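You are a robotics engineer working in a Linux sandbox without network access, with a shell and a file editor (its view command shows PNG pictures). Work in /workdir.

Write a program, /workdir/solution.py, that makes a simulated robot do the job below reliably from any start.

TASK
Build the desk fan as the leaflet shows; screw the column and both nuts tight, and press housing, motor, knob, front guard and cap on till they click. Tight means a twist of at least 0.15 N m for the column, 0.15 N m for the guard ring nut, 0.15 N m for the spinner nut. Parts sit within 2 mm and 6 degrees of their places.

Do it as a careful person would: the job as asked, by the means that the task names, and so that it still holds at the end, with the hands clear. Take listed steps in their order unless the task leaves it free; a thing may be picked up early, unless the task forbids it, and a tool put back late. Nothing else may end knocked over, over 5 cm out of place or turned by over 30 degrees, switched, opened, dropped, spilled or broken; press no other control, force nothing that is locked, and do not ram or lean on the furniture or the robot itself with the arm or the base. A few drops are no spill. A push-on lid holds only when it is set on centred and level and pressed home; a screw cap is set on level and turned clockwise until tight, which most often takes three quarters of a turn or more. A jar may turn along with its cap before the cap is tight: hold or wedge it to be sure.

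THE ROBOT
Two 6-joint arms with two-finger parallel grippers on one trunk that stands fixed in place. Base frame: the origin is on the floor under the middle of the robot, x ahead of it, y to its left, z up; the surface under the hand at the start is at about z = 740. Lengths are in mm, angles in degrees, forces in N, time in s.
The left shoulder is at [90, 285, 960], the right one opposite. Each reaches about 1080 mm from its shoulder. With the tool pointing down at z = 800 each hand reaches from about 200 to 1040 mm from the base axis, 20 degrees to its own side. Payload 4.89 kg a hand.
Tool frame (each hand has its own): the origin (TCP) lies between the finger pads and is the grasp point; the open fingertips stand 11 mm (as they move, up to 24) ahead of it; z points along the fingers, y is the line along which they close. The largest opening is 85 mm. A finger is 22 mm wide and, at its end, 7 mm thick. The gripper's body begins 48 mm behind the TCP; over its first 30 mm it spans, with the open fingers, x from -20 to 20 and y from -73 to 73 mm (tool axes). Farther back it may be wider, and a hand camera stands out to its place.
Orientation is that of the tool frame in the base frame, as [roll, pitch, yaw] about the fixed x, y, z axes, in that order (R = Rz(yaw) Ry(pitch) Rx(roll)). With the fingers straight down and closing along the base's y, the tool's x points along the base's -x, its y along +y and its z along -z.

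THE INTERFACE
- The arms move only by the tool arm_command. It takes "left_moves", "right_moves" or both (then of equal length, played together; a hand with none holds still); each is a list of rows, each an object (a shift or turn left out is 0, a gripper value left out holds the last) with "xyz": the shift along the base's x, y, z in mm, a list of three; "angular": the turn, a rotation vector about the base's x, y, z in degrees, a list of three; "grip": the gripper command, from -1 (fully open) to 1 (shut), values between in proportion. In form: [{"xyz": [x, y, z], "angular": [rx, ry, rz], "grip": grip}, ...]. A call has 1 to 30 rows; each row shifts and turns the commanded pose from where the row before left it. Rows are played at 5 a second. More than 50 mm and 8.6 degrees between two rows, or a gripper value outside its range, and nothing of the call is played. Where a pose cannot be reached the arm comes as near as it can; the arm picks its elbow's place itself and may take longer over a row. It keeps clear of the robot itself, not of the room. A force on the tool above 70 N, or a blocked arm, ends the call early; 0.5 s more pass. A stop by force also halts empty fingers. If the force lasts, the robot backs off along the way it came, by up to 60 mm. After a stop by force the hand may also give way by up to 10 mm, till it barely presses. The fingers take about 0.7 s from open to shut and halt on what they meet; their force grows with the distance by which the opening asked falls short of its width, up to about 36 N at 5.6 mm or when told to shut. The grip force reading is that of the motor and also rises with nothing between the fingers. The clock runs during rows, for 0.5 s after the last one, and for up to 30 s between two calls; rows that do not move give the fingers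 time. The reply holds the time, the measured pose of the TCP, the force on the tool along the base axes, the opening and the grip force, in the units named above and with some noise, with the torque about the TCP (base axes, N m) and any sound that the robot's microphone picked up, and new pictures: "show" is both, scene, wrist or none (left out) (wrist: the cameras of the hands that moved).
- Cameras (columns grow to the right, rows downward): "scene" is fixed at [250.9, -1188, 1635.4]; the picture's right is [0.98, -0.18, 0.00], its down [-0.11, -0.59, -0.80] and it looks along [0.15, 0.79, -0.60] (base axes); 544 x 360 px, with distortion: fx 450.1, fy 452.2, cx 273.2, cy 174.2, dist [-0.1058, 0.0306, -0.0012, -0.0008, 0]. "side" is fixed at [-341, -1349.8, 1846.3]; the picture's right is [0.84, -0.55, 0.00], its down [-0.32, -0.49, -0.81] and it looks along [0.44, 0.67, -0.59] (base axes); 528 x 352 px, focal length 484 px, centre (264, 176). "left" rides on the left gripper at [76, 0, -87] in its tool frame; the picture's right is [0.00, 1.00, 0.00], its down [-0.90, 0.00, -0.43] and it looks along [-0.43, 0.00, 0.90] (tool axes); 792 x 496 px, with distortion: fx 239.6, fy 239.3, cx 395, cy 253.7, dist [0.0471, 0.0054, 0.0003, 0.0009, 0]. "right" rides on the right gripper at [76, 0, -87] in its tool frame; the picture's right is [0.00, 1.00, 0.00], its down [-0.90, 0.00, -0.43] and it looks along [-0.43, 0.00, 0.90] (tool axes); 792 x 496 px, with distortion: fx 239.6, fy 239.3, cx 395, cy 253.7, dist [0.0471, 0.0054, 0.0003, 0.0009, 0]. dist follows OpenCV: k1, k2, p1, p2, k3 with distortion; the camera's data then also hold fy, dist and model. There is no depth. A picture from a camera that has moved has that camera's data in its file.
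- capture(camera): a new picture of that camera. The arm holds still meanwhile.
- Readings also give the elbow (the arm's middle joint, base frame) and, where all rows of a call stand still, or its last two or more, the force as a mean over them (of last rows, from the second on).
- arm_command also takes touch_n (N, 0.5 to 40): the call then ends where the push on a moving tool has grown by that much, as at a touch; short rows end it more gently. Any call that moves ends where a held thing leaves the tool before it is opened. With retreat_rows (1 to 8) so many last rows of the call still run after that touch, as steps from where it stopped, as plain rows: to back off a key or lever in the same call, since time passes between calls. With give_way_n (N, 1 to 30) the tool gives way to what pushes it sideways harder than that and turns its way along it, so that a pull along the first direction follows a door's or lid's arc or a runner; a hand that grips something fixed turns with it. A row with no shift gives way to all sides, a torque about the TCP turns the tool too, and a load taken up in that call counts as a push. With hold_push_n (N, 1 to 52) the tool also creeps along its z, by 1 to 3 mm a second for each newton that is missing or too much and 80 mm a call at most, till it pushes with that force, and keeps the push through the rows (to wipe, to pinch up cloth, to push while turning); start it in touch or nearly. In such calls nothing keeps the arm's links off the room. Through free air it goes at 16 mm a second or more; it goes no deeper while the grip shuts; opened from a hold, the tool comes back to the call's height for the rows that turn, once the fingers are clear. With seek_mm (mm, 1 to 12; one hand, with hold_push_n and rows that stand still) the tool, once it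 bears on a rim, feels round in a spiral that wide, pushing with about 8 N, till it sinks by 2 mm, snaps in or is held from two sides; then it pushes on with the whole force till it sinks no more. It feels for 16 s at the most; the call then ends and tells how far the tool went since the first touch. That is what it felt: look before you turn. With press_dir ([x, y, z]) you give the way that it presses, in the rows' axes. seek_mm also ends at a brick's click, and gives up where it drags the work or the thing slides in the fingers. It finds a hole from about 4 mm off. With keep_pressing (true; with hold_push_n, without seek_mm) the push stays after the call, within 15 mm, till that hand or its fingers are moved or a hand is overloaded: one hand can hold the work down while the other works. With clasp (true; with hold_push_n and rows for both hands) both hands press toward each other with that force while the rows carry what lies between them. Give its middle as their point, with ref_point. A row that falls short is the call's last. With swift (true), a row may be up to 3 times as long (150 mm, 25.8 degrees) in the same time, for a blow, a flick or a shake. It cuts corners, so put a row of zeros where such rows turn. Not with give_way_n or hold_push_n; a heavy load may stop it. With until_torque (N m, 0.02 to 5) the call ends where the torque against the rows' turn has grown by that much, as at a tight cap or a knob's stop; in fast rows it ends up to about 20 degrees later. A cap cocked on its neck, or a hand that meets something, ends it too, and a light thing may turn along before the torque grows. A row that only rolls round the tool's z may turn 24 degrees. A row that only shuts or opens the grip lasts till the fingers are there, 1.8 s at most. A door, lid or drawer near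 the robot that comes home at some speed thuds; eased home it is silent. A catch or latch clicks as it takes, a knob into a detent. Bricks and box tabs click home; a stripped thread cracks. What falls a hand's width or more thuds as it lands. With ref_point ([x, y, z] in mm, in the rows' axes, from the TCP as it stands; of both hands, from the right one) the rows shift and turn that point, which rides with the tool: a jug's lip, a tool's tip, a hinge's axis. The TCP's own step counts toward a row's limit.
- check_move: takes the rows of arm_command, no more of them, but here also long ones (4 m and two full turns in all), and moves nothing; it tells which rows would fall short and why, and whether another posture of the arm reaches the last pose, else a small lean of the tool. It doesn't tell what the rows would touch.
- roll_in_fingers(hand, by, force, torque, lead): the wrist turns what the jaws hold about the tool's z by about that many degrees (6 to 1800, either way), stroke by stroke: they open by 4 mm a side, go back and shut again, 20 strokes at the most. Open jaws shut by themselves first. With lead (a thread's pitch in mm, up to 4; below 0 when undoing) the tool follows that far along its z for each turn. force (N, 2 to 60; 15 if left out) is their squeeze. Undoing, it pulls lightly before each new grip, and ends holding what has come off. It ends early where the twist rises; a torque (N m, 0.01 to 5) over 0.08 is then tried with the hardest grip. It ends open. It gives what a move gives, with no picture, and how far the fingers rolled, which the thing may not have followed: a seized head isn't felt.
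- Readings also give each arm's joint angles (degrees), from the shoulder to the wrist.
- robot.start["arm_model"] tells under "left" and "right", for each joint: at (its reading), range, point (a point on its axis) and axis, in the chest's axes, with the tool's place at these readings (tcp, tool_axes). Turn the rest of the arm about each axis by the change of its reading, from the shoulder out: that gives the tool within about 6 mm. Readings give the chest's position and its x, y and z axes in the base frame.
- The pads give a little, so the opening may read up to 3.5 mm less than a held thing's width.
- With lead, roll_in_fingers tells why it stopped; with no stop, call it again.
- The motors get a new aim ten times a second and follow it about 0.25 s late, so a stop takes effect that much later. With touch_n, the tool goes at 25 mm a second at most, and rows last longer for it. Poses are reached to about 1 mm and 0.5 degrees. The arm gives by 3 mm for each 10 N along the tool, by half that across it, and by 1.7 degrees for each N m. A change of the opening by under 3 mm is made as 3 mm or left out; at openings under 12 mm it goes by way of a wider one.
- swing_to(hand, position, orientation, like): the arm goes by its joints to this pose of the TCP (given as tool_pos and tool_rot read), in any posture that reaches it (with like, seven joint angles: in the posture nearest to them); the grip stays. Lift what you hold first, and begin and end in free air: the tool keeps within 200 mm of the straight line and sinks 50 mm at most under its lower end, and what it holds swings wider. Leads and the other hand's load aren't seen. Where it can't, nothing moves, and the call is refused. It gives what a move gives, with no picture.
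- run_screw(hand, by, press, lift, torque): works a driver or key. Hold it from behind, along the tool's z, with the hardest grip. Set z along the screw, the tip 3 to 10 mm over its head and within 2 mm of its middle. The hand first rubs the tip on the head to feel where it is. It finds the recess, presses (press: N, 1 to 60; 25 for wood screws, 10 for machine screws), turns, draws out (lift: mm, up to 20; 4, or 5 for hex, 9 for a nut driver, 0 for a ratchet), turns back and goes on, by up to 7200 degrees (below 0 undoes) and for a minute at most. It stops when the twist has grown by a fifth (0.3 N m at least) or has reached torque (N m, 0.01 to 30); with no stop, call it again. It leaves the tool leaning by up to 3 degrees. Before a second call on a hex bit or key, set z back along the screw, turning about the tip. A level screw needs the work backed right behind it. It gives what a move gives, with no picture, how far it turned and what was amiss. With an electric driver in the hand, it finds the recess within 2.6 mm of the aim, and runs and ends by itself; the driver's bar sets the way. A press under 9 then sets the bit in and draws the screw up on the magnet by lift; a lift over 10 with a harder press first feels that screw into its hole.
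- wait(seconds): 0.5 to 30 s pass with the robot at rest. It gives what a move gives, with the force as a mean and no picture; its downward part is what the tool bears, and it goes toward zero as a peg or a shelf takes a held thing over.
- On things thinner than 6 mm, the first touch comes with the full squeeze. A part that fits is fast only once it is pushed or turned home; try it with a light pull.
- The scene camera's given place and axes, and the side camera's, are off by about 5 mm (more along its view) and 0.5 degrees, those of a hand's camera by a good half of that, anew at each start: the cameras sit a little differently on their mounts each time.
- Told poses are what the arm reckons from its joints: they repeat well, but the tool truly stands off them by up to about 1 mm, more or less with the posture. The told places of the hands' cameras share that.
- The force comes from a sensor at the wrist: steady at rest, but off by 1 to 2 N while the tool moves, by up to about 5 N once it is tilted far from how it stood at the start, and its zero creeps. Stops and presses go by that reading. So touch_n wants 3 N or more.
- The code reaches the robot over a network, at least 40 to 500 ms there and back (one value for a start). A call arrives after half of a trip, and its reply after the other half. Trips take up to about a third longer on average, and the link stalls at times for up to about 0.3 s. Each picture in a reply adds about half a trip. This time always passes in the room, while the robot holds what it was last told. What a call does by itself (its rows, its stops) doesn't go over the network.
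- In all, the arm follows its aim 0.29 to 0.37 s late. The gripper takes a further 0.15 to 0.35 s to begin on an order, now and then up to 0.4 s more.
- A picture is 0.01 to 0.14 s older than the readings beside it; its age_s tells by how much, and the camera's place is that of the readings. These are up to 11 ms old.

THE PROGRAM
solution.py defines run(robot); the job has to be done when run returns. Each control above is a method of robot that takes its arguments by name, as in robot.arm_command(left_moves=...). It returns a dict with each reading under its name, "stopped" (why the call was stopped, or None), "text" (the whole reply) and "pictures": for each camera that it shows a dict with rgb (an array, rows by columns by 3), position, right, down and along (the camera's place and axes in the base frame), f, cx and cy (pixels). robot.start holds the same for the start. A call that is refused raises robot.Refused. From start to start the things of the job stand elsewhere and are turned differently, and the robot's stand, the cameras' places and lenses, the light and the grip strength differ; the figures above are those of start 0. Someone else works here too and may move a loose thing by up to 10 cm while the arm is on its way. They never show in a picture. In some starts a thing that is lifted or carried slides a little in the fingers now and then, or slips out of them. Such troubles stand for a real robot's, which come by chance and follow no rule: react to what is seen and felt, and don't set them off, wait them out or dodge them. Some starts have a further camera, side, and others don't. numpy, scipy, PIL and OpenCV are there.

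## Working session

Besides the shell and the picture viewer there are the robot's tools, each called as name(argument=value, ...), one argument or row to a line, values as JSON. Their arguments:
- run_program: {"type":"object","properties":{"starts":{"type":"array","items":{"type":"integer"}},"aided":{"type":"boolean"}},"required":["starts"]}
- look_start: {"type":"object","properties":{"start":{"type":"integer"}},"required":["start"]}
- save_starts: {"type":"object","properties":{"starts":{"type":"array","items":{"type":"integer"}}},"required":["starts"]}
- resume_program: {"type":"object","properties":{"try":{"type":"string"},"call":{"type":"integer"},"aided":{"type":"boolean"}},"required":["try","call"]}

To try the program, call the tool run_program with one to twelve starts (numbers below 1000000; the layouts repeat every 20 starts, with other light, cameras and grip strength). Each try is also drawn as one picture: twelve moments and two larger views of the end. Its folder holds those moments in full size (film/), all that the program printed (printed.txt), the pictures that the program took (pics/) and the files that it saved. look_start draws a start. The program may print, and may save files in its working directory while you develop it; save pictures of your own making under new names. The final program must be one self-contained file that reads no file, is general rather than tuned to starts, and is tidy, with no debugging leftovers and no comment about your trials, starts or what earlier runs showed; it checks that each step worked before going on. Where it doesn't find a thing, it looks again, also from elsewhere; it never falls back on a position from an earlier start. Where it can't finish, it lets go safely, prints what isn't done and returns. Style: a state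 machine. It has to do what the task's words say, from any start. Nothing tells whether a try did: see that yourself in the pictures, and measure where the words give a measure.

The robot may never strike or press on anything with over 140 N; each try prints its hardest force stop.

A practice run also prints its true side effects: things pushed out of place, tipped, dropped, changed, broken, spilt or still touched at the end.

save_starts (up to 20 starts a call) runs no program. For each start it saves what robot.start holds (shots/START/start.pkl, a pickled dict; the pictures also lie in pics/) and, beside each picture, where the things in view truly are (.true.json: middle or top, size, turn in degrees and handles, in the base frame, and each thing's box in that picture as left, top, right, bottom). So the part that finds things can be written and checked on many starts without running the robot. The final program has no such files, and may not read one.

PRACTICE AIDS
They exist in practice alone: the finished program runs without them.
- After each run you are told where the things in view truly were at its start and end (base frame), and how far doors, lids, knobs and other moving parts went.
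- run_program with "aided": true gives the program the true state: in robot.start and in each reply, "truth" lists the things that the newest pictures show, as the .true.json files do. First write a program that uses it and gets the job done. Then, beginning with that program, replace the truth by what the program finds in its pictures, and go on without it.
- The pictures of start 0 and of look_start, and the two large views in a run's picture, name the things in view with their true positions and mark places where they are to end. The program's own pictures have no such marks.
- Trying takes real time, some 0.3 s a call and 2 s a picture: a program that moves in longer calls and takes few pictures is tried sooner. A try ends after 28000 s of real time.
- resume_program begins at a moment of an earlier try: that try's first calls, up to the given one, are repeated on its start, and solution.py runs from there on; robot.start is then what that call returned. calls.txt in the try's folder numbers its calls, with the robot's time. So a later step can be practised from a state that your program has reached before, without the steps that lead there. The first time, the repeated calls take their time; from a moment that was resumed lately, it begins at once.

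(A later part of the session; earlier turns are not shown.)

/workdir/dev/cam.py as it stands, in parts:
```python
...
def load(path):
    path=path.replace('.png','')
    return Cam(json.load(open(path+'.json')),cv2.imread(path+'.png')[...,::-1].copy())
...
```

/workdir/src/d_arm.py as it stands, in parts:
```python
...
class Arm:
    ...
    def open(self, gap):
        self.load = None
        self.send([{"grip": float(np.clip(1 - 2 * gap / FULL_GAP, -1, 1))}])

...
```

run_program(
  starts=[235,220,221,222,223,224,225,226,227,228],
  aided=false,
)

```text
start 235: the program ran to its end; ended at 1148 s after 634 calls; force stops 0; side effects: none; picture: runs/059_start235/film.png
truly, at the start (base frame, mm): desk fan base middle [407.0, -36.0, 769.0], turned -92.0 degrees; ballast weight middle [284.0, 75.0, 751.0], turned 154.0 degrees; ballast weight middle [405.0, 75.0, 751.0], turned -11.0 degrees; battery pack middle [349.0, 214.0, 751.0], turned 177.0 degrees; speed switch middle [274.0, 363.0, 759.0], turned -110.0 degrees; base cover middle [524.0, 123.0, 755.0], turned -171.0 degrees; rear guard middle [577.0, 323.0, 760.0], turned -87.0 degrees; propeller middle [537.0, -196.0, 752.0], turned 119.0 degrees; column middle [387.0, 303.0, 754.0], turned -160.0 degrees; speed knob middle [517.0, 13.0, 747.0], turned -139.0 degrees; motor housing middle [279.0, -123.0, 770.0], turned -75.0 degrees; desk fan motor middle [347.0, -208.0, 778.0], turned -124.0 degrees; guard ring nut middle [333.0, -290.0, 746.0], turned -95.0 degrees; spinner nut middle [309.0, -355.0, 749.0], turned -83.0 degrees; front guard middle [491.0, -398.0, 767.0], turned -81.0 degrees; hub cap middle [572.0, -70.0, 747.0], turned -93.0 degrees
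truly, at the end (base frame, mm): desk fan base middle [412.0, -35.0, 769.0], turned -93.0 degrees; ballast weight middle [410.0, -66.0, 755.0], turned -93.0 degrees; ballast weight middle [414.0, -2.0, 755.0], turned -93.0 degrees; battery pack middle [445.0, -36.0, 755.0], turned 87.0 degrees; speed switch middle [377.0, -34.0, 763.0], turned -3.0 degrees; base cover middle [412.0, -35.0, 769.0], turned -91.0 degrees; rear guard middle [412.0, -35.0, 904.0], turned -133.0 degrees; propeller middle [410.0, -35.0, 924.0], turned 120.0 degrees; column middle [412.0, -35.0, 817.0], turned -83.0 degrees; speed knob middle [377.0, -34.0, 782.0], turned 160.0 degrees; motor housing middle [412.0, -35.0, 869.0], turned -79.0 degrees; desk fan motor middle [412.0, -35.0, 910.0], turned -112.0 degrees; guard ring nut middle [412.0, -35.0, 893.0], turned -73.0 degrees; spinner nut middle [412.0, -35.0, 945.0], turned -83.0 degrees; front guard middle [412.0, -35.0, 945.0], turned -29.0 degrees; hub cap middle [412.0, -35.0, 970.0], turned -103.0 degrees
inspect: the front guard is not where it was
the fan is built

start 220: the program ran to its end; ended at 1494 s after 674 calls; force stops 0; side effects: none; picture: runs/059_start220/film.png
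truly, at the start (base frame, mm): desk fan base middle [450.0, -33.0, 769.0], turned -89.0 degrees; ballast weight middle [339.0, -62.0, 751.0], turned 157.0 degrees; ballast weight middle [302.0, 280.0, 751.0], turned 162.0 degrees; battery pack middle [628.0, 326.0, 751.0], turned -106.0 degrees; speed switch middle [350.0, 250.0, 759.0], turned -135.0 degrees; base cover middle [432.0, 127.0, 755.0], turned 163.0 degrees; rear guard middle [502.0, 337.0, 760.0], turned -94.0 degrees; propeller middle [522.0, -201.0, 752.0], turned 94.0 degrees; column middle [327.0, 384.0, 754.0], turned 167.0 degrees; speed knob middle [560.0, 62.0, 747.0], turned -107.0 degrees; motor housing middle [370.0, -206.0, 770.0], turned -90.0 degrees; desk fan motor middle [281.0, -158.0, 754.0], turned 111.0 degrees; guard ring nut middle [343.0, -291.0, 746.0], turned -89.0 degrees; spinner nut middle [303.0, -401.0, 749.0], turned -116.0 degrees; front guard middle [510.0, -405.0, 767.0], turned -61.0 degrees; hub cap middle [582.0, -58.0, 747.0], turned -85.0 degrees
truly, at the end (base frame, mm): desk fan base middle [454.0, -33.0, 769.0], turned -90.0 degrees; ballast weight middle [454.0, -1.0, 755.0], turned 90.0 degrees; battery pack middle [487.0, -34.0, 755.0], turned 90.0 degrees; base cover middle [454.0, -34.0, 769.0], turned -90.0 degrees; rear guard middle [453.0, -33.0, 904.0], turned -146.0 degrees; propeller middle [452.0, -33.0, 924.0], turned 95.0 degrees; column middle [454.0, -33.0, 817.0], turned -111.0 degrees; speed knob middle [418.0, -34.0, 782.0], turned -167.0 degrees; motor housing middle [454.0, -33.0, 869.0], turned -80.0 degrees; desk fan motor middle [454.0, -33.0, 910.0], turned -78.0 degrees; guard ring nut middle [454.0, -33.0, 893.0], turned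 -77.0 degrees; spinner nut middle [454.0, -33.0, 945.0], turned -130.0 degrees; front guard middle [453.0, -33.0, 945.0], turned -16.0 degrees; hub cap middle [453.0, -33.0, 970.0], turned -87.0 degrees
the fan is built

start 221: the program ran to its end; ended at 1265 s after 605 calls; force stops 0; side effects: none; picture: runs/059_start221/film.png
truly, at the start (base frame, mm): desk fan base middle [701.0, 28.0, 769.0], turned -95.0 degrees; ballast weight middle [764.0, -129.0, 751.0], turned 37.0 degrees; ballast weight middle [642.0, 143.0, 751.0], turned 68.0 degrees; battery pack middle [678.0, 192.0, 751.0], turned 8.0 degrees; speed switch middle [901.0, 126.0, 759.0], turned -167.0 degrees; base cover middle [803.0, 183.0, 755.0], turned -94.0 degrees; rear guard middle [843.0, 384.0, 760.0], turned -101.0 degrees; propeller middle [870.0, -145.0, 752.0], turned 180.0 degrees; column middle [637.0, 376.0, 773.0], turned -112.0 degrees; speed knob middle [915.0, 58.0, 747.0], turned -88.0 degrees; motor housing middle [675.0, -122.0, 770.0], turned -69.0 degrees; desk fan motor middle [598.0, -94.0, 778.0], turned -62.0 degrees; guard ring nut middle [604.0, -258.0, 746.0], turned -97.0 degrees; spinner nut middle [641.0, -328.0, 749.0], turned -133.0 degrees; front guard middle [782.0, -297.0, 767.0], turned -87.0 degrees; hub cap middle [902.0, -31.0, 747.0], turned -93.0 degrees
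truly, at the end (base frame, mm): desk fan base middle [703.0, 30.0, 769.0], turned -96.0 degrees; ballast weight middle [706.0, 61.0, 755.0], turned 84.0 degrees; ballast weight middle [699.0, -1.0, 755.0], turned -96.0 degrees; battery pack middle [736.0, 27.0, 755.0], turned -96.0 degrees; speed switch middle [667.0, 34.0, 763.0], turned -7.0 degrees; base cover middle [704.0, 30.0, 769.0], turned -96.0 degrees; rear guard middle [703.0, 30.0, 904.0], turned -134.0 degrees; propeller middle [702.0, 28.0, 924.0], turned 176.0 degrees; column middle [703.0, 30.0, 817.0], turned -162.0 degrees; speed knob middle [667.0, 34.0, 782.0], turned -148.0 degrees; motor housing middle [703.0, 30.0, 869.0], turned -62.0 degrees; desk fan motor middle [703.0, 30.0, 910.0], turned -57.0 degrees; guard ring nut middle [703.0, 30.0, 893.0], turned -99.0 degrees; spinner nut middle [703.0, 30.0, 945.0], turned -143.0 degrees; front guard middle [703.0, 30.0, 945.0], turned -60.0 degrees; hub cap middle [703.0, 30.0, 970.0], turned -61.0 degrees
carry: the battery pack slipped out of the fingers
inspect: the propeller is not where it was
the fan is built

start 222: the program ran to its end; ended at 1062 s after 543 calls; force stops 0; side effects: none; picture: runs/059_start222/film.png
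truly, at the start (base frame, mm): desk fan base middle [649.0, -10.0, 769.0], turned -82.0 degrees; ballast weight middle [559.0, 289.0, 751.0], turned 79.0 degrees; ballast weight middle [590.0, 101.0, 751.0], turned 131.0 degrees; battery pack middle [666.0, 387.0, 751.0], turned -70.0 degrees; speed switch middle [525.0, 67.0, 759.0], turned 105.0 degrees; base cover middle [706.0, 144.0, 755.0], turned -89.0 degrees; rear guard middle [785.0, 332.0, 760.0], turned -95.0 degrees; propeller middle [672.0, -194.0, 752.0], turned 122.0 degrees; column middle [642.0, 300.0, 754.0], turned 143.0 degrees; speed knob middle [759.0, 33.0, 747.0], turned -86.0 degrees; motor housing middle [525.0, -88.0, 770.0], turned -67.0 degrees; desk fan motor middle [472.0, -223.0, 778.0], turned -60.0 degrees; guard ring nut middle [534.0, -328.0, 746.0], turned -101.0 degrees; spinner nut middle [547.0, -398.0, 749.0], turned -75.0 degrees; front guard middle [708.0, -386.0, 767.0], turned -113.0 degrees; hub cap middle [769.0, -61.0, 747.0], turned -86.0 degrees
truly, at the end (base frame, mm): desk fan base middle [656.0, -11.0, 769.0], turned -84.0 degrees; ballast weight middle [660.0, -42.0, 755.0], turned -84.0 degrees; ballast weight middle [653.0, 21.0, 755.0], turned 96.0 degrees; battery pack middle [688.0, -8.0, 755.0], turned -84.0 degrees; speed switch middle [620.0, -15.0, 763.0], turned -84.0 degrees; base cover middle [656.0, -10.0, 769.0], turned -84.0 degrees; rear guard middle [655.0, -11.0, 904.0], turned -120.0 degrees; propeller middle [654.0, -11.0, 924.0], turned 122.0 degrees; column middle [656.0, -11.0, 817.0], turned -132.0 degrees; speed knob middle [620.0, -15.0, 782.0], turned -125.0 degrees; motor housing middle [656.0, -11.0, 869.0], turned -62.0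 degrees; desk fan motor middle [656.0, -11.0, 910.0], turned -40.0 degrees; guard ring nut middle [656.0, -11.0, 893.0], turned -135.0 degrees; spinner nut middle [656.0, -11.0, 945.0], turned -75.0 degrees; front guard middle [655.0, -11.0, 945.0], turned -83.0 degrees; hub cap middle [655.0, -11.0, 970.0], turned -35.0 degrees
the fan is built

start 223: the program ran to its end; ended at 1999 s after 860 calls; force stops 0; side effects: none; picture: runs/059_start223/film.png
truly, at the start (base frame, mm): desk fan base middle [549.0, 34.0, 769.0], turned -14.0 degrees; ballast weight middle [491.0, 219.0, 751.0], turned -168.0 degrees; ballast weight middle [635.0, 438.0, 751.0], turned 157.0 degrees; battery pack middle [678.0, 324.0, 751.0], turned -150.0 degrees; speed switch middle [542.0, 235.0, 759.0], turned -21.0 degrees; base cover middle [724.0, 126.0, 755.0], turned 175.0 degrees; rear guard middle [795.0, 337.0, 760.0], turned -94.0 degrees; propeller middle [743.0, -171.0, 752.0], turned -31.0 degrees; column middle [495.0, 374.0, 754.0], turned 150.0 degrees; speed knob middle [768.0, -14.0, 747.0], turned -102.0 degrees; motor housing middle [566.0, -141.0, 770.0], turned -84.0 degrees; desk fan motor middle [482.0, -163.0, 778.0], turned -53.0 degrees; guard ring nut middle [489.0, -327.0, 746.0], turned -151.0 degrees; spinner nut middle [518.0, -421.0, 749.0], turned -117.0 degrees; front guard middle [718.0, -402.0, 767.0], turned -117.0 degrees; hub cap middle [699.0, 18.0, 747.0], turned -94.0 degrees
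truly, at the end (base frame, mm): desk fan base middle [583.0, 105.0, 769.0], turned -12.0 degrees; ballast weight middle [614.0, 98.0, 755.0], turned 168.0 degrees; battery pack middle [590.0, 137.0, 755.0], turned 168.0 degrees; speed switch middle [577.0, 77.0, 760.0], turned 168.0 degrees; base cover middle [583.0, 105.0, 769.0], turned -9.0 degrees; rear guard middle [795.0, 337.0, 760.0], turned -94.0 degrees; propeller middle [743.0, -171.0, 752.0], turned -31.0 degrees; column middle [495.0, 374.0, 754.0], turned 150.0 degrees; speed knob middle [575.0, 69.0, 781.0], turned -68.0 degrees; motor housing middle [566.0, -141.0, 770.0], turned -84.0 degrees; desk fan motor middle [482.0, -163.0, 778.0], turned -53.0 degrees; guard ring nut middle [489.0, -327.0, 746.0], turned -151.0 degrees; spinner nut middle [518.0, -421.0, 749.0], turned -117.0 degrees; front guard middle [718.0, -402.0, 767.0], turned -117.0 degrees; hub cap middle [699.0, 18.0, 747.0], turned -94.0 degrees
set_up: the fan's base is not where it was
insert: the cover has turned in the fingers
insert: the cover has turned in the fingers
press: the speed knob does not click
press: the speed knob does not click
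press: the speed knob does not click
press: the speed knob does not click
press: the speed knob does not click
press: the speed knob does not click
press: the speed knob does not click
press: the speed knob does not click
press: the speed knob does not click
press: the speed knob does not click
not fitted: speed knob, column, motor housing, motor, rear guard, guard ring nut, propeller, spinner nut, front guard, hub cap

start 224: the program ran to its end; ended at 1342 s after 590 calls; force stops 0; side effects: none; picture: runs/059_start224/film.png
truly, at the start (base frame, mm): desk fan base middle [637.0, -18.0, 769.0], turned -91.0 degrees; ballast weight middle [474.0, 297.0, 751.0], turned 77.0 degrees; ballast weight middle [530.0, 120.0, 751.0], turned 151.0 degrees; battery pack middle [604.0, 383.0, 751.0], turned 21.0 degrees; speed switch middle [539.0, 29.0, 759.0], turned 152.0 degrees; base cover middle [686.0, 142.0, 755.0], turned -98.0 degrees; rear guard middle [739.0, 364.0, 760.0], turned -71.0 degrees; propeller middle [750.0, -171.0, 752.0], turned 162.0 degrees; column middle [544.0, 350.0, 754.0], turned -96.0 degrees; speed knob middle [738.0, -31.0, 747.0], turned -96.0 degrees; motor housing middle [523.0, -150.0, 770.0], turned -142.0 degrees; desk fan motor middle [644.0, -216.0, 778.0], turned -111.0 degrees; guard ring nut middle [557.0, -288.0, 746.0], turned -74.0 degrees; spinner nut middle [476.0, -292.0, 749.0], turned -121.0 degrees; front guard middle [774.0, -370.0, 767.0], turned -147.0 degrees; hub cap middle [799.0, -33.0, 747.0], turned -80.0 degrees
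truly, at the end (base frame, mm): desk fan base middle [641.0, -18.0, 769.0], turned -93.0 degrees; ballast weight middle [640.0, -49.0, 755.0], turned -93.0 degrees; ballast weight middle [643.0, 14.0, 755.0], turned 87.0 degrees; battery pack middle [675.0, -19.0, 755.0], turned -93.0 degrees; speed switch middle [606.0, -16.0, 763.0], turned -92.0 degrees; base cover middle [641.0, -18.0, 769.0], turned -93.0 degrees; rear guard middle [642.0, -18.0, 904.0], turned -111.0 degrees; propeller middle [640.0, -19.0, 924.0], turned 166.0 degrees; column middle [641.0, -18.0, 817.0], turned -29.0 degrees; speed knob middle [606.0, -16.0, 782.0], turned -54.0 degrees; motor housing middle [641.0, -18.0, 869.0], turned -131.0 degrees; desk fan motor middle [641.0, -18.0, 910.0], turned -103.0 degrees; guard ring nut middle [641.0, -18.0, 893.0], turned -61.0 degrees; spinner nut middle [641.0, -18.0, 945.0], turned -116.0 degrees; front guard middle [642.0, -18.0, 945.0], turned -119.0 degrees; hub cap middle [642.0, -18.0, 970.0], turned -119.0 degrees
inspect: the speed knob is not where it was
the fan is built

start 225: the program ran to its end; ended at 1563 s after 691 calls; force stops 0; side effects: none; picture: runs/059_start225/film.png
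truly, at the start (base frame, mm): desk fan base middle [584.0, 37.0, 769.0], turned 31.0 degrees; ballast weight middle [746.0, 101.0, 751.0], turned -128.0 degrees; ballast weight middle [667.0, 170.0, 751.0], turned 15.0 degrees; battery pack middle [607.0, 205.0, 751.0], turned -136.0 degrees; speed switch middle [783.0, -79.0, 759.0], turned -25.0 degrees; base cover middle [853.0, 151.0, 755.0], turned 0.0 degrees; rear guard middle [822.0, 364.0, 760.0], turned -106.0 degrees; propeller middle [836.0, -181.0, 752.0], turned -160.0 degrees; column middle [677.0, 356.0, 754.0], turned 53.0 degrees; speed knob middle [734.0, -72.0, 747.0], turned -54.0 degrees; motor housing middle [655.0, -104.0, 770.0], turned -161.0 degrees; desk fan motor middle [644.0, -246.0, 754.0], turned -34.0 degrees; guard ring nut middle [659.0, -329.0, 746.0], turned -38.0 degrees; spinner nut middle [787.0, -287.0, 749.0], turned -80.0 degrees; front guard middle [804.0, -404.0, 767.0], turned -82.0 degrees; hub cap middle [786.0, 7.0, 747.0], turned -101.0 degrees
truly, at the end (base frame, mm): desk fan base middle [588.0, 40.0, 769.0], turned 29.0 degrees; ballast weight middle [616.0, 55.0, 755.0], turned 29.0 degrees; ballast weight middle [561.0, 24.0, 755.0], turned -151.0 degrees; battery pack middle [572.0, 69.0, 755.0], turned -150.0 degrees; speed switch middle [606.0, 9.0, 763.0], turned -151.0 degrees; base cover middle [588.0, 40.0, 769.0], turned 29.0 degrees; rear guard middle [589.0, 40.0, 904.0], turned -147.0 degrees; propeller middle [588.0, 38.0, 924.0], turned -152.0 degrees; column middle [588.0, 40.0, 817.0], turned -130.0 degrees; speed knob middle [606.0, 9.0, 782.0], turned -100.0 degrees; motor housing middle [588.0, 40.0, 869.0], turned -148.0 degrees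; desk fan motor middle [588.0, 40.0, 910.0], turned 139.0 degrees; guard ring nut middle [588.0, 40.0, 893.0], turned -21.0 degrees; spinner nut middle [588.0, 40.0, 945.0], turned -71.0 degrees; front guard middle [589.0, 40.0, 945.0], turned -37.0 degrees; hub cap middle [589.0, 40.0, 970.0], turned -85.0 degrees
carry: the ballast weight slipped out of the fingers
the fan is built

start 226: the program ran to its end; ended at 1925 s after 781 calls; force stops 0; side effects: none; picture: runs/059_start226/film.png
truly, at the start (base frame, mm): desk fan base middle [718.0, -30.0, 769.0], turned -86.0 degrees; ballast weight middle [573.0, -5.0, 751.0], turned 53.0 degrees; ballast weight middle [643.0, 144.0, 751.0], turned 36.0 degrees; battery pack middle [666.0, 69.0, 751.0], turned -4.0 degrees; speed switch middle [636.0, 301.0, 759.0], turned -144.0 degrees; base cover middle [813.0, 152.0, 755.0], turned -71.0 degrees; rear guard middle [818.0, 344.0, 760.0], turned -86.0 degrees; propeller middle [816.0, -213.0, 752.0], turned 98.0 degrees; column middle [626.0, 235.0, 773.0], turned -50.0 degrees; speed knob middle [866.0, -12.0, 747.0], turned -53.0 degrees; motor housing middle [598.0, -82.0, 770.0], turned -108.0 degrees; desk fan motor middle [576.0, -218.0, 754.0], turned -69.0 degrees; guard ring nut middle [650.0, -258.0, 746.0], turned -115.0 degrees; spinner nut middle [653.0, -362.0, 749.0], turned -68.0 degrees; front guard middle [834.0, -391.0, 767.0], turned -95.0 degrees; hub cap middle [836.0, -101.0, 747.0], turned -68.0 degrees
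truly, at the end (base frame, mm): desk fan base middle [725.0, -32.0, 769.0], turned -84.0 degrees; ballast weight middle [728.0, -64.0, 755.0], turned -85.0 degrees; ballast weight middle [722.0, 0.0, 755.0], turned 96.0 degrees; battery pack middle [758.0, -29.0, 755.0], turned -84.0 degrees; speed switch middle [688.0, -29.0, 760.0], turned 6.0 degrees; base cover middle [725.0, -33.0, 769.0], turned -81.0 degrees; rear guard middle [818.0, 344.0, 760.0], turned -86.0 degrees; propeller middle [816.0, -213.0, 752.0], turned 98.0 degrees; column middle [626.0, 235.0, 773.0], turned -50.0 degrees; speed knob middle [688.0, -38.0, 781.0], turned 3.0 degrees; motor housing middle [598.0, -82.0, 770.0], turned -108.0 degrees; desk fan motor middle [576.0, -218.0, 754.0], turned -69.0 degrees; guard ring nut middle [650.0, -258.0, 746.0], turned -115.0 degrees; spinner nut middle [653.0, -362.0, 749.0], turned -68.0 degrees; front guard middle [834.0, -391.0, 767.0], turned -95.0 degrees; hub cap middle [722.0, -300.0, 747.0], turned -51.0 degrees
pick: the fingers did not close on the hub cap
insert: the cover has turned in the fingers
press: the speed knob does not click
press: the speed knob does not click
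press: the speed knob does not click
press: the speed knob does not click
press: the speed knob does not click
press: the speed knob does not click
press: the speed knob does not click
press: the speed knob does not click
press: the speed knob does not click
press: the speed knob does not click
not fitted: speed knob, column, motor housing, motor, rear guard, guard ring nut, propeller, spinner nut, front guard, hub cap

start 227: the program ran to its end; ended at 1211 s after 536 calls; force stops 0; side effects: none; picture: runs/059_start227/film.png
truly, at the start (base frame, mm): desk fan base middle [607.0, 19.0, 769.0], turned -130.0 degrees; ballast weight middle [609.0, 305.0, 751.0], turned 65.0 degrees; ballast weight middle [599.0, 411.0, 751.0], turned 179.0 degrees; battery pack middle [824.0, 428.0, 751.0], turned 111.0 degrees; speed switch middle [675.0, 137.0, 759.0], turned 148.0 degrees; base cover middle [821.0, 109.0, 755.0], turned -90.0 degrees; rear guard middle [814.0, 311.0, 760.0], turned -90.0 degrees; propeller middle [789.0, -189.0, 752.0], turned -178.0 degrees; column middle [678.0, 398.0, 754.0], turned 177.0 degrees; speed knob middle [872.0, 10.0, 747.0], turned 2.0 degrees; motor housing middle [635.0, -117.0, 770.0], turned -102.0 degrees; desk fan motor middle [621.0, -249.0, 778.0], turned -115.0 degrees; guard ring nut middle [683.0, -263.0, 746.0], turned -90.0 degrees; spinner nut middle [642.0, -377.0, 749.0], turned 138.0 degrees; front guard middle [879.0, -358.0, 767.0], turned -71.0 degrees; hub cap middle [759.0, -82.0, 747.0], turned 38.0 degrees
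truly, at the end (base frame, mm): desk fan base middle [609.0, 20.0, 769.0], turned -131.0 degrees; ballast weight middle [631.0, 44.0, 755.0], turned 49.0 degrees; ballast weight middle [589.0, -4.0, 755.0], turned 49.0 degrees; battery pack middle [634.0, -2.0, 755.0], turned -131.0 degrees; speed switch middle [582.0, 43.0, 763.0], turned -131.0 degrees; base cover middle [610.0, 20.0, 769.0], turned -130.0 degrees; rear guard middle [609.0, 20.0, 904.0], turned -122.0 degrees; propeller middle [609.0, 18.0, 924.0], turned -167.0 degrees; column middle [609.0, 20.0, 817.0], turned -134.0 degrees; speed knob middle [582.0, 43.0, 782.0], turned 53.0 degrees; motor housing middle [609.0, 20.0, 869.0], turned -100.0 degrees; desk fan motor middle [609.0, 20.0, 910.0], turned -99.0 degrees; guard ring nut middle [609.0, 20.0, 893.0], turned -74.0 degrees; spinner nut middle [609.0, 20.0, 945.0], turned 149.0 degrees; front guard middle [609.0, 20.0, 945.0], turned -37.0 degrees; hub cap middle [609.0, 20.0, 970.0], turned 57.0 degrees
the fan is built

start 228: the program ran to its end; ended at 1140 s after 595 calls; force stops 0; side effects: none; picture: runs/059_start228/film.png
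truly, at the start (base frame, mm): desk fan base middle [745.0, 35.0, 769.0], turned -90.0 degrees; ballast weight middle [628.0, 190.0, 751.0], turned -100.0 degrees; ballast weight middle [640.0, 138.0, 751.0], turned -94.0 degrees; battery pack middle [651.0, 338.0, 751.0], turned 93.0 degrees; speed switch middle [567.0, 149.0, 759.0], turned -32.0 degrees; base cover middle [810.0, 196.0, 755.0], turned -97.0 degrees; rear guard middle [789.0, 388.0, 760.0], turned 177.0 degrees; propeller middle [832.0, -143.0, 752.0], turned 117.0 degrees; column middle [652.0, 399.0, 773.0], turned -91.0 degrees; speed knob middle [845.0, 64.0, 747.0], turned -97.0 degrees; motor housing middle [621.0, 26.0, 770.0], turned 116.0 degrees; desk fan motor middle [688.0, -166.0, 778.0], turned -90.0 degrees; guard ring nut middle [661.0, -261.0, 746.0], turned -66.0 degrees; spinner nut middle [600.0, -350.0, 749.0], turned -61.0 degrees; front guard middle [802.0, -322.0, 767.0], turned -78.0 degrees; hub cap middle [870.0, -7.0, 747.0], turned -142.0 degrees
truly, at the end (base frame, mm): desk fan base middle [747.0, 34.0, 769.0], turned -91.0 degrees; ballast weight middle [748.0, 66.0, 755.0], turned -90.0 degrees; ballast weight middle [747.0, 2.0, 755.0], turned 89.0 degrees; battery pack middle [780.0, 34.0, 755.0], turned -91.0 degrees; speed switch middle [712.0, 34.0, 763.0], turned 89.0 degrees; base cover middle [748.0, 34.0, 769.0], turned -91.0 degrees; rear guard middle [746.0, 34.0, 904.0], turned 142.0 degrees; propeller middle [745.0, 34.0, 924.0], turned 126.0 degrees; column middle [747.0, 34.0, 817.0], turned -134.0 degrees; speed knob middle [712.0, 34.0, 782.0], turned -143.0 degrees; motor housing middle [747.0, 34.0, 869.0], turned 115.0 degrees; desk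 fan motor middle [747.0, 34.0, 910.0], turned -79.0 degrees; guard ring nut middle [747.0, 34.0, 893.0], turned -70.0 degrees; spinner nut middle [747.0, 34.0, 945.0], turned -65.0 degrees; front guard middle [746.0, 34.0, 945.0], turned -48.0 degrees; hub cap middle [746.0, 34.0, 970.0], turned -100.0 degrees
inspect: the base cover is not where it was
verify: the propeller does not show in its seat
the fan is built
```

```bash
cd /workdir && cat > dev/pv.py <<'EOF'
import sys,glob,json,cv2,numpy as np
D,a,b=sys.argv[1],int(sys.argv[2]),int(sys.argv[3])
crop=len(sys.argv)>4
fs=[f for f in sorted(glob.glob(f'/workdir/runs/{D}/pics/*.json')) if a<=int(f.split('/')[-1][:3])<=b and ('left' in f or 'right' in f)]
ims=[]
for f in fs:
    j=json.load(open(f)); n=f.split('/')[-1][:5]
    print(n,np.round(j['position']).tolist(),end='; ')
    im=cv2.imread(f[:-4]+'png')
    im=cv2.resize(im[20:400,200:590],(316,308)) if crop else cv2.resize(im,None,fx=0.4,fy=0.4,interpolation=cv2.INTER_AREA)
    cv2.putText(im,n,(5,20),0,0.7,(0,255,255),2)
    ims.append(im)
while len(ims)%5: ims.append(ims[0]*0)
cv2.imwrite('/tmp/m.png',np.vstack([np.hstack(ims[i:i+5]) for i in range(0,len(ims),5)]))
EOF
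grep -n "wait" runs/059_start226/calls.txt | head -4; grep -n "wait" runs/059_start223/calls.txt | head -5; ls runs/059_start226/pics | grep png | cut -c1-5 | tr '\n' ' ' | cut -c1-900
```

```text
69:69 199.6 s wait
208:208 522.4 s wait
269:269 663.4 s wait
312:312 765.6 s wait
43:43 93.8 s wait
215:215 500.6 s wait
255:255 592.2 s wait
347:347 821.2 s wait
392:392 912.4 s wait
000_l 000_r 000_s 000_s 007_l 010_l 012_l 015_l 017_l 020_l 025_r 028_r 030_r 033_r 036_r 038_r 041_r 043_r 046_r 049_r 051_r 054_r 061_l 064_l 066_l 069_l 071_l 074_l 079_r 095_r 097_r 099_r 102_r 104_r 108_r 120_r 123_r 125_r 127_r 130_r 135_r 138_r 144_r 149_r 159_r 163_l 166_l 170_l 173_l 183_l 186_l 191_l 195_l 202_l 206_l 209_l 214_l 217_l 226_l 229_l 234_l 237_l 244_l 254_l 256_l 258_l 260_l 262_l 266_l 268_l 272_l 275_l 284_l 288_r 290_r 295_r 298_r 321_r 323_r 325_r 327_r 330_r 335_l 337_l 341_l 345_l 367_l 369_l 371_l 373_l 375_l 377_l 381_r 383_r 386_r 388_r 390_r 392_r 396_r 398_r 400_r 402_r 404_r 409_l 412_l 416_l 419_l 442_l 444_l 446_l 448_l 450_l 453_l 455_l 460_l 462_l 489_l 491_l 493_l 495_l 497_l 499_l 503_r 505_r 507_r 509_r 511_r 513_r 517_r 519_r 521_r 523_r 525_r 530_l 532_l 536_l 540_l 561_l 563_l 565_l 567_l 569_l 573_l 575_l 580_l 583_l 608_l 610_l 612_l 614_l 
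```

```bash
cd /workdir && python3 dev/pv.py 059_start226 202 321 c; echo; sed -n 196,216p runs/059_start226/calls.txt | tr '\n' ';'
```

```text
202_l [676.0, 38.0, 876.0]; 206_l [718.0, -31.0, 911.0]; 209_l [667.0, 68.0, 906.0]; 214_l [672.0, 151.0, 865.0]; 217_l [837.0, -22.0, 884.0]; 226_l [720.0, -32.0, 910.0]; 229_l [814.0, 150.0, 906.0]; 234_l [889.0, 154.0, 872.0]; 237_l [794.0, -46.0, 921.0]; 244_l [795.0, -46.0, 896.0]; 254_l [823.0, 193.0, 962.0]; 256_l [725.0, 265.0, 962.0]; 258_l [624.0, 198.0, 962.0]; 260_l [652.0, 80.0, 962.0]; 262_l [773.0, 66.0, 962.0]; 266_l [720.0, -32.0, 911.0]; 268_l [723.0, 158.0, 906.0]; 272_l [745.0, 86.0, 873.0]; 275_l [705.0, -106.0, 920.0]; 284_l [719.0, -32.0, 930.0]; 288_r [718.0, -31.0, 927.0]; 290_r [863.0, -15.0, 898.0]; 295_r [827.0, 52.0, 853.0]; 298_r [608.0, -26.0, 902.0]; 321_r [617.0, 129.0, 926.0]; 
196 498.1 s arm_command;197 500.4 s arm_command;198 501.8 s arm_command;199 504.9 s arm_command;200 507.0 s arm_command;201 508.4 s arm_command;202 510.4 s arm_command;203 511.9 s arm_command;204 513.5 s arm_command;205 515.0 s arm_command;206 518.1 s arm_command;207 519.5 s arm_command;208 522.4 s wait;209 524.3 s arm_command;210 527.5 s arm_command;211 530.0 s arm_command;212 531.7 s arm_command;213 533.6 s arm_command;214 535.7 s arm_command;215 537.5 s arm_command;216 538.9 s arm_command;
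```

View /tmp/m.png

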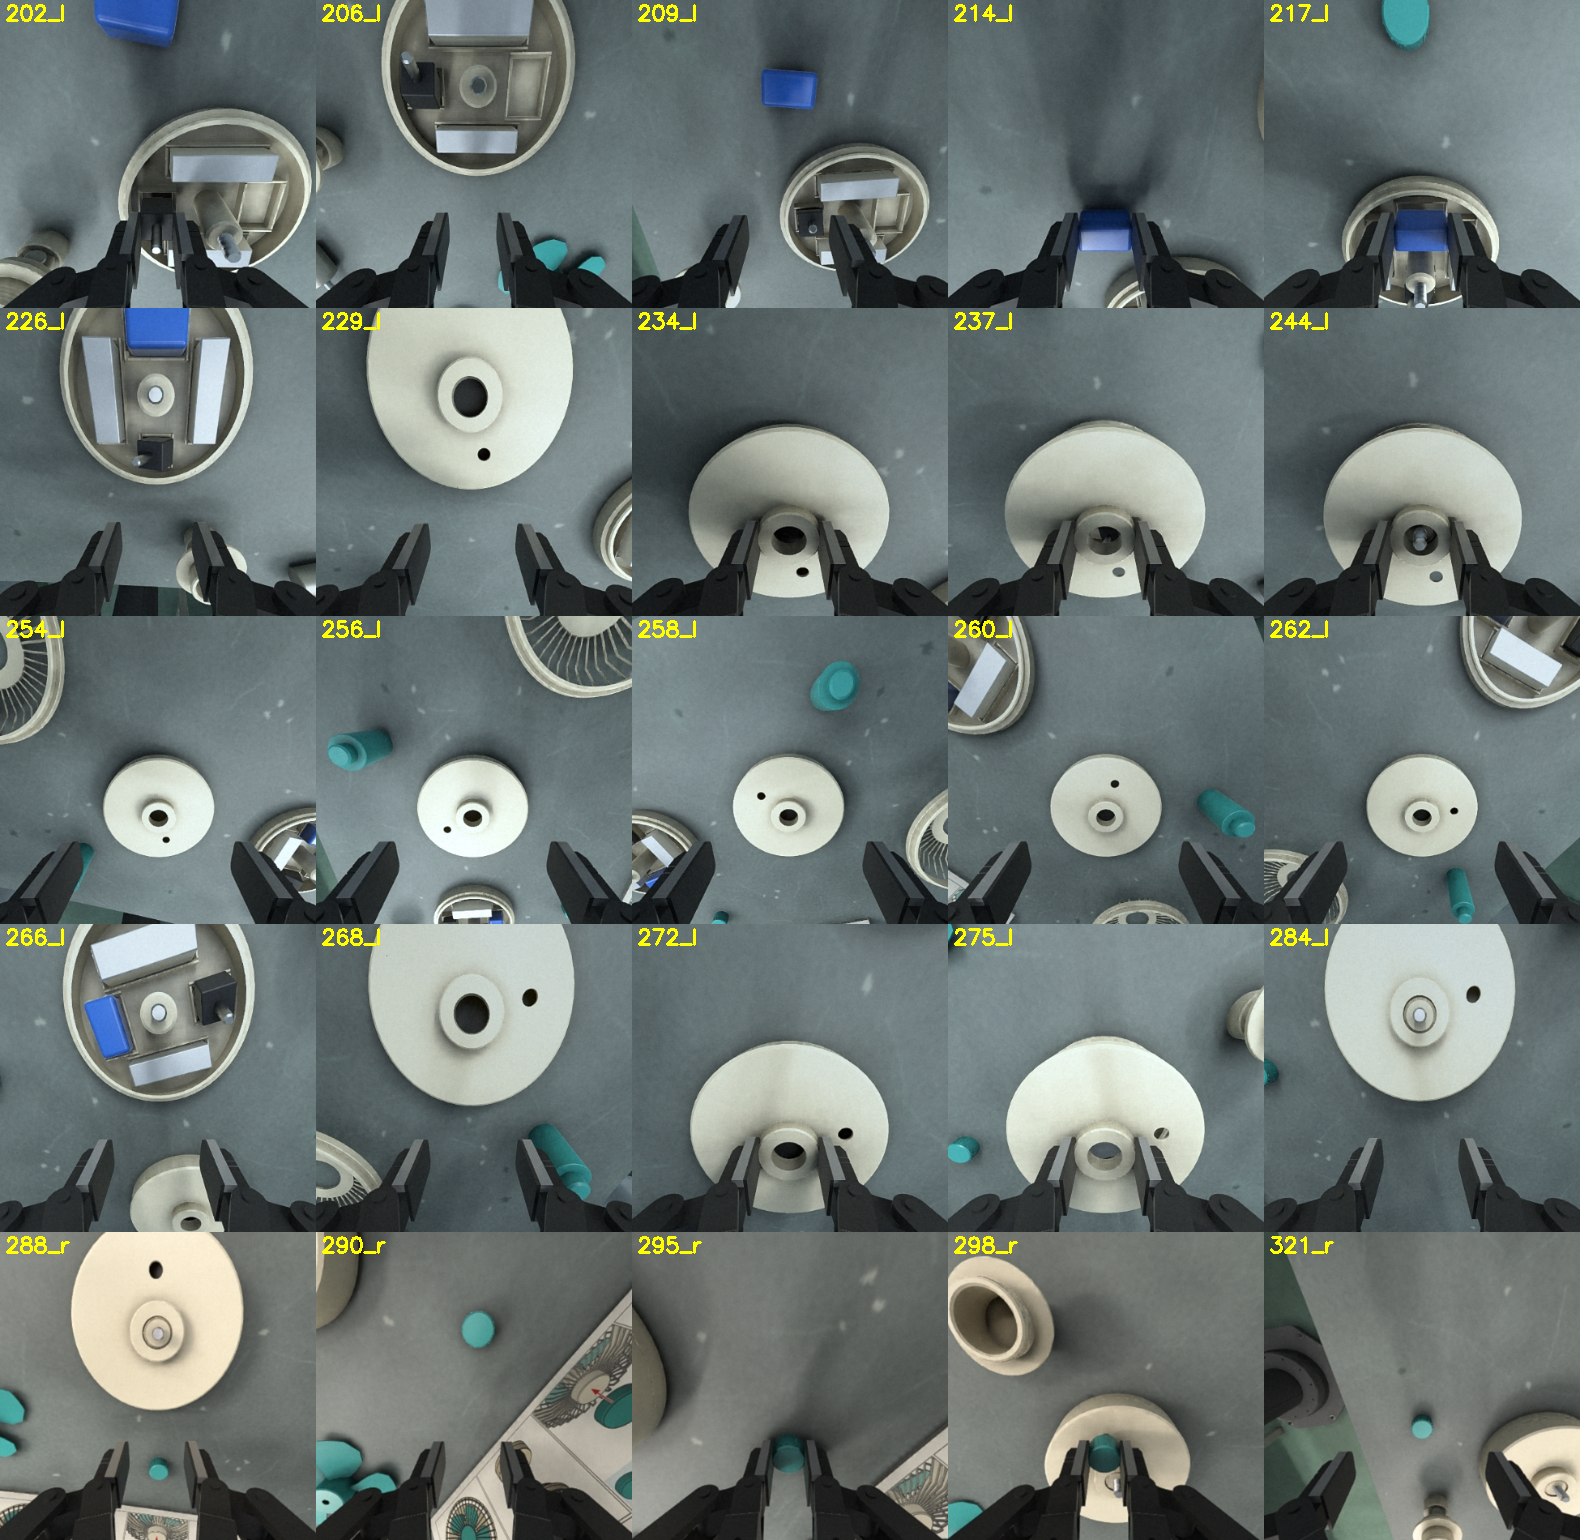

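```bash
cd /workdir && sed -n 163,176p runs/059_start226/calls.txt | tr '\n' ';'; echo;  ls runs/059_start223/pics | grep png | cut -c1-5 | tr '\n' ' ' | cut -c300-760; python3 - <<'EOF'
import cv2,numpy as np,glob
def c(D,n,box):
    f=glob.glob(f'/workdir/runs/{D}/pics/{n:03d}_*.png')[0]; x,y,s=box
    im=cv2.resize(cv2.imread(f)[y:y+s,x:x+s],(390,390),interpolation=cv2.INTER_CUBIC); im=np.clip(255*(im/255.)**0.7,0,255).astype(np.uint8)
    cv2.putText(im,str(n),(5,20),0,0.7,(0,255,255),2); return im
D='059_start226'
cv2.imwrite('/tmp/m.png',np.hstack([c(D,191,(320,60,150)),c(D,195,(320,230,150)),c(D,202,(320,230,150)),c(D,206,(260,60,150))]))
EOF
```

```text
163 433.4 s arm_command;164 435.9 s arm_command;165 437.4 s arm_command;166 439.0 s arm_command;167 441.0 s arm_command;168 442.3 s arm_command;169 444.7 s arm_command;170 446.4 s arm_command;171 448.5 s arm_command;172 449.8 s arm_command;173 451.9 s arm_command;174 454.1 s arm_command;175 455.5 s arm_command;176 458.0 s arm_command;
 144_l 152_l 156_l 167_l 169_l 172_l 174_l 176_l 180_l 184_l 187_l 194_l 197_l 202_l 206_l 213_l 217_l 220_l 226_l 229_l 234_l 238_l 242_l 246_l 253_l 263_l 265_l 267_l 269_l 271_l 277_l 279_l 283_l 286_l 292_l 296_l 306_l 308_l 310_l 312_l 314_l 316_l 320_r 322_r 325_r 327_r 329_r 331_r 336_l 338_l 340_l 342_l 344_l 347_l 350_l 354_l 357_l 359_l 364_l 371_l 375_r 377_r 381_r 384_r 406_r 408_r 411_r 413_r 415_r 418_r 420_r 424_r 427_r 453_l 455_l 457_l 460_
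```

View /tmp/m.png

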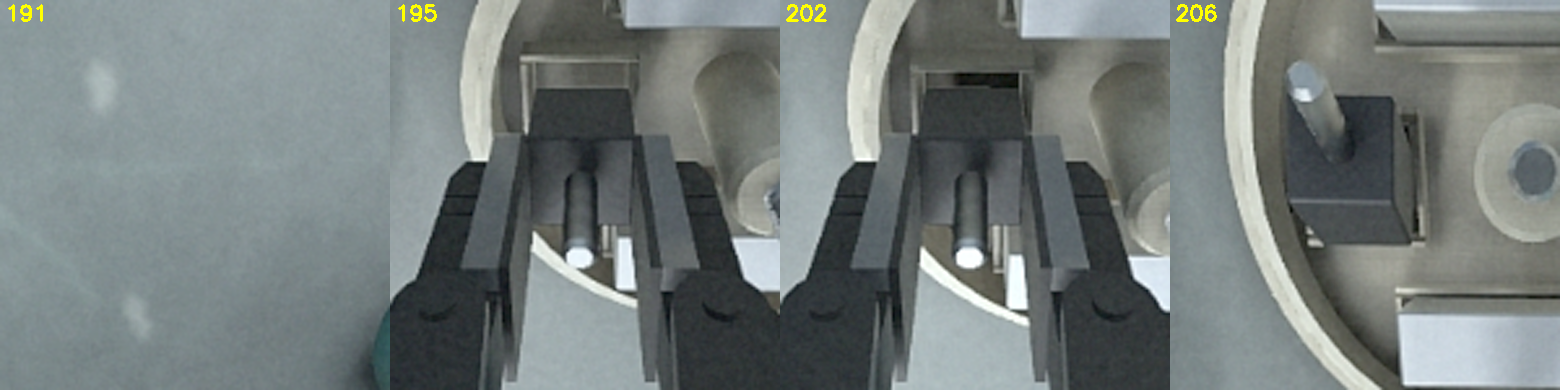

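```bash
cd /workdir && python3 - <<'EOF'
import cv2,numpy as np,glob,json
def c(D,n,box):
    f=glob.glob(f'/workdir/runs/{D}/pics/{n:03d}_*.png')[0]; x,y,s=box
    j=json.load(open(f[:-3]+'json')); print(D[-3:],n,np.round(j['position'],1).tolist(),np.round(j['right'],3).tolist())
    im=cv2.resize(cv2.imread(f)[y:y+s,x:x+s],(310,310),interpolation=cv2.INTER_CUBIC); im=np.clip(255*(im/255.)**0.7,0,255).astype(np.uint8)
    cv2.putText(im,str(n),(5,20),0,0.7,(0,255,255),2); return im
D='059_start226';E='059_start223'; h=(320,230,150); t=(275,10,240)
cv2.imwrite('/tmp/m.png',np.vstack([np.hstack([c(D,183,t),c(D,186,t),c(D,191,h),c(D,195,h),c(D,202,h)]),
 np.hstack([c(E,180,t),c(E,184,t),c(E,187,t),c(E,194,h),c(E,197,h)]),np.hstack([c(E,202,h),c(E,206,h),c(E,213,h),c(E,217,t),c(E,220,t)])]))
EOF
```

```text
226 183 [718.1, -31.5, 910.8] [-0.997, -0.072, 0.003]
226 186 [637.3, 299.0, 905.5] [-0.765, -0.644, 0.001]
226 191 [679.9, 240.1, 864.5] [-0.801, -0.599, -0.001]
226 195 [677.1, 38.8, 882.3] [0.998, 0.067, 0.003]
226 202 [676.1, 38.4, 876.4] [0.997, 0.075, 0.003]
223 180 [598.9, 378.2, 907.3] [0.35, 0.937, -0.002]
223 184 [524.7, 407.1, 860.0] [0.342, 0.94, -0.004]
223 187 [466.2, 129.9, 877.8] [0.246, 0.969, -0.002]
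223 194 [574.9, 101.3, 911.0] [0.246, 0.969, -0.003]
223 197 [540.7, 233.4, 906.5] [-0.939, 0.343, -0.004]
223 202 [516.3, 164.8, 865.5] [-0.936, 0.351, 0.002]
223 206 [585.3, 137.5, 884.0] [0.97, -0.245, -0.001]
223 213 [584.4, 137.1, 879.9] [0.97, -0.245, -0.0]
223 217 [576.0, 102.1, 910.1] [0.97, -0.245, -0.002]
223 220 [677.3, 322.8, 905.8] [0.867, 0.498, 0.002]
```

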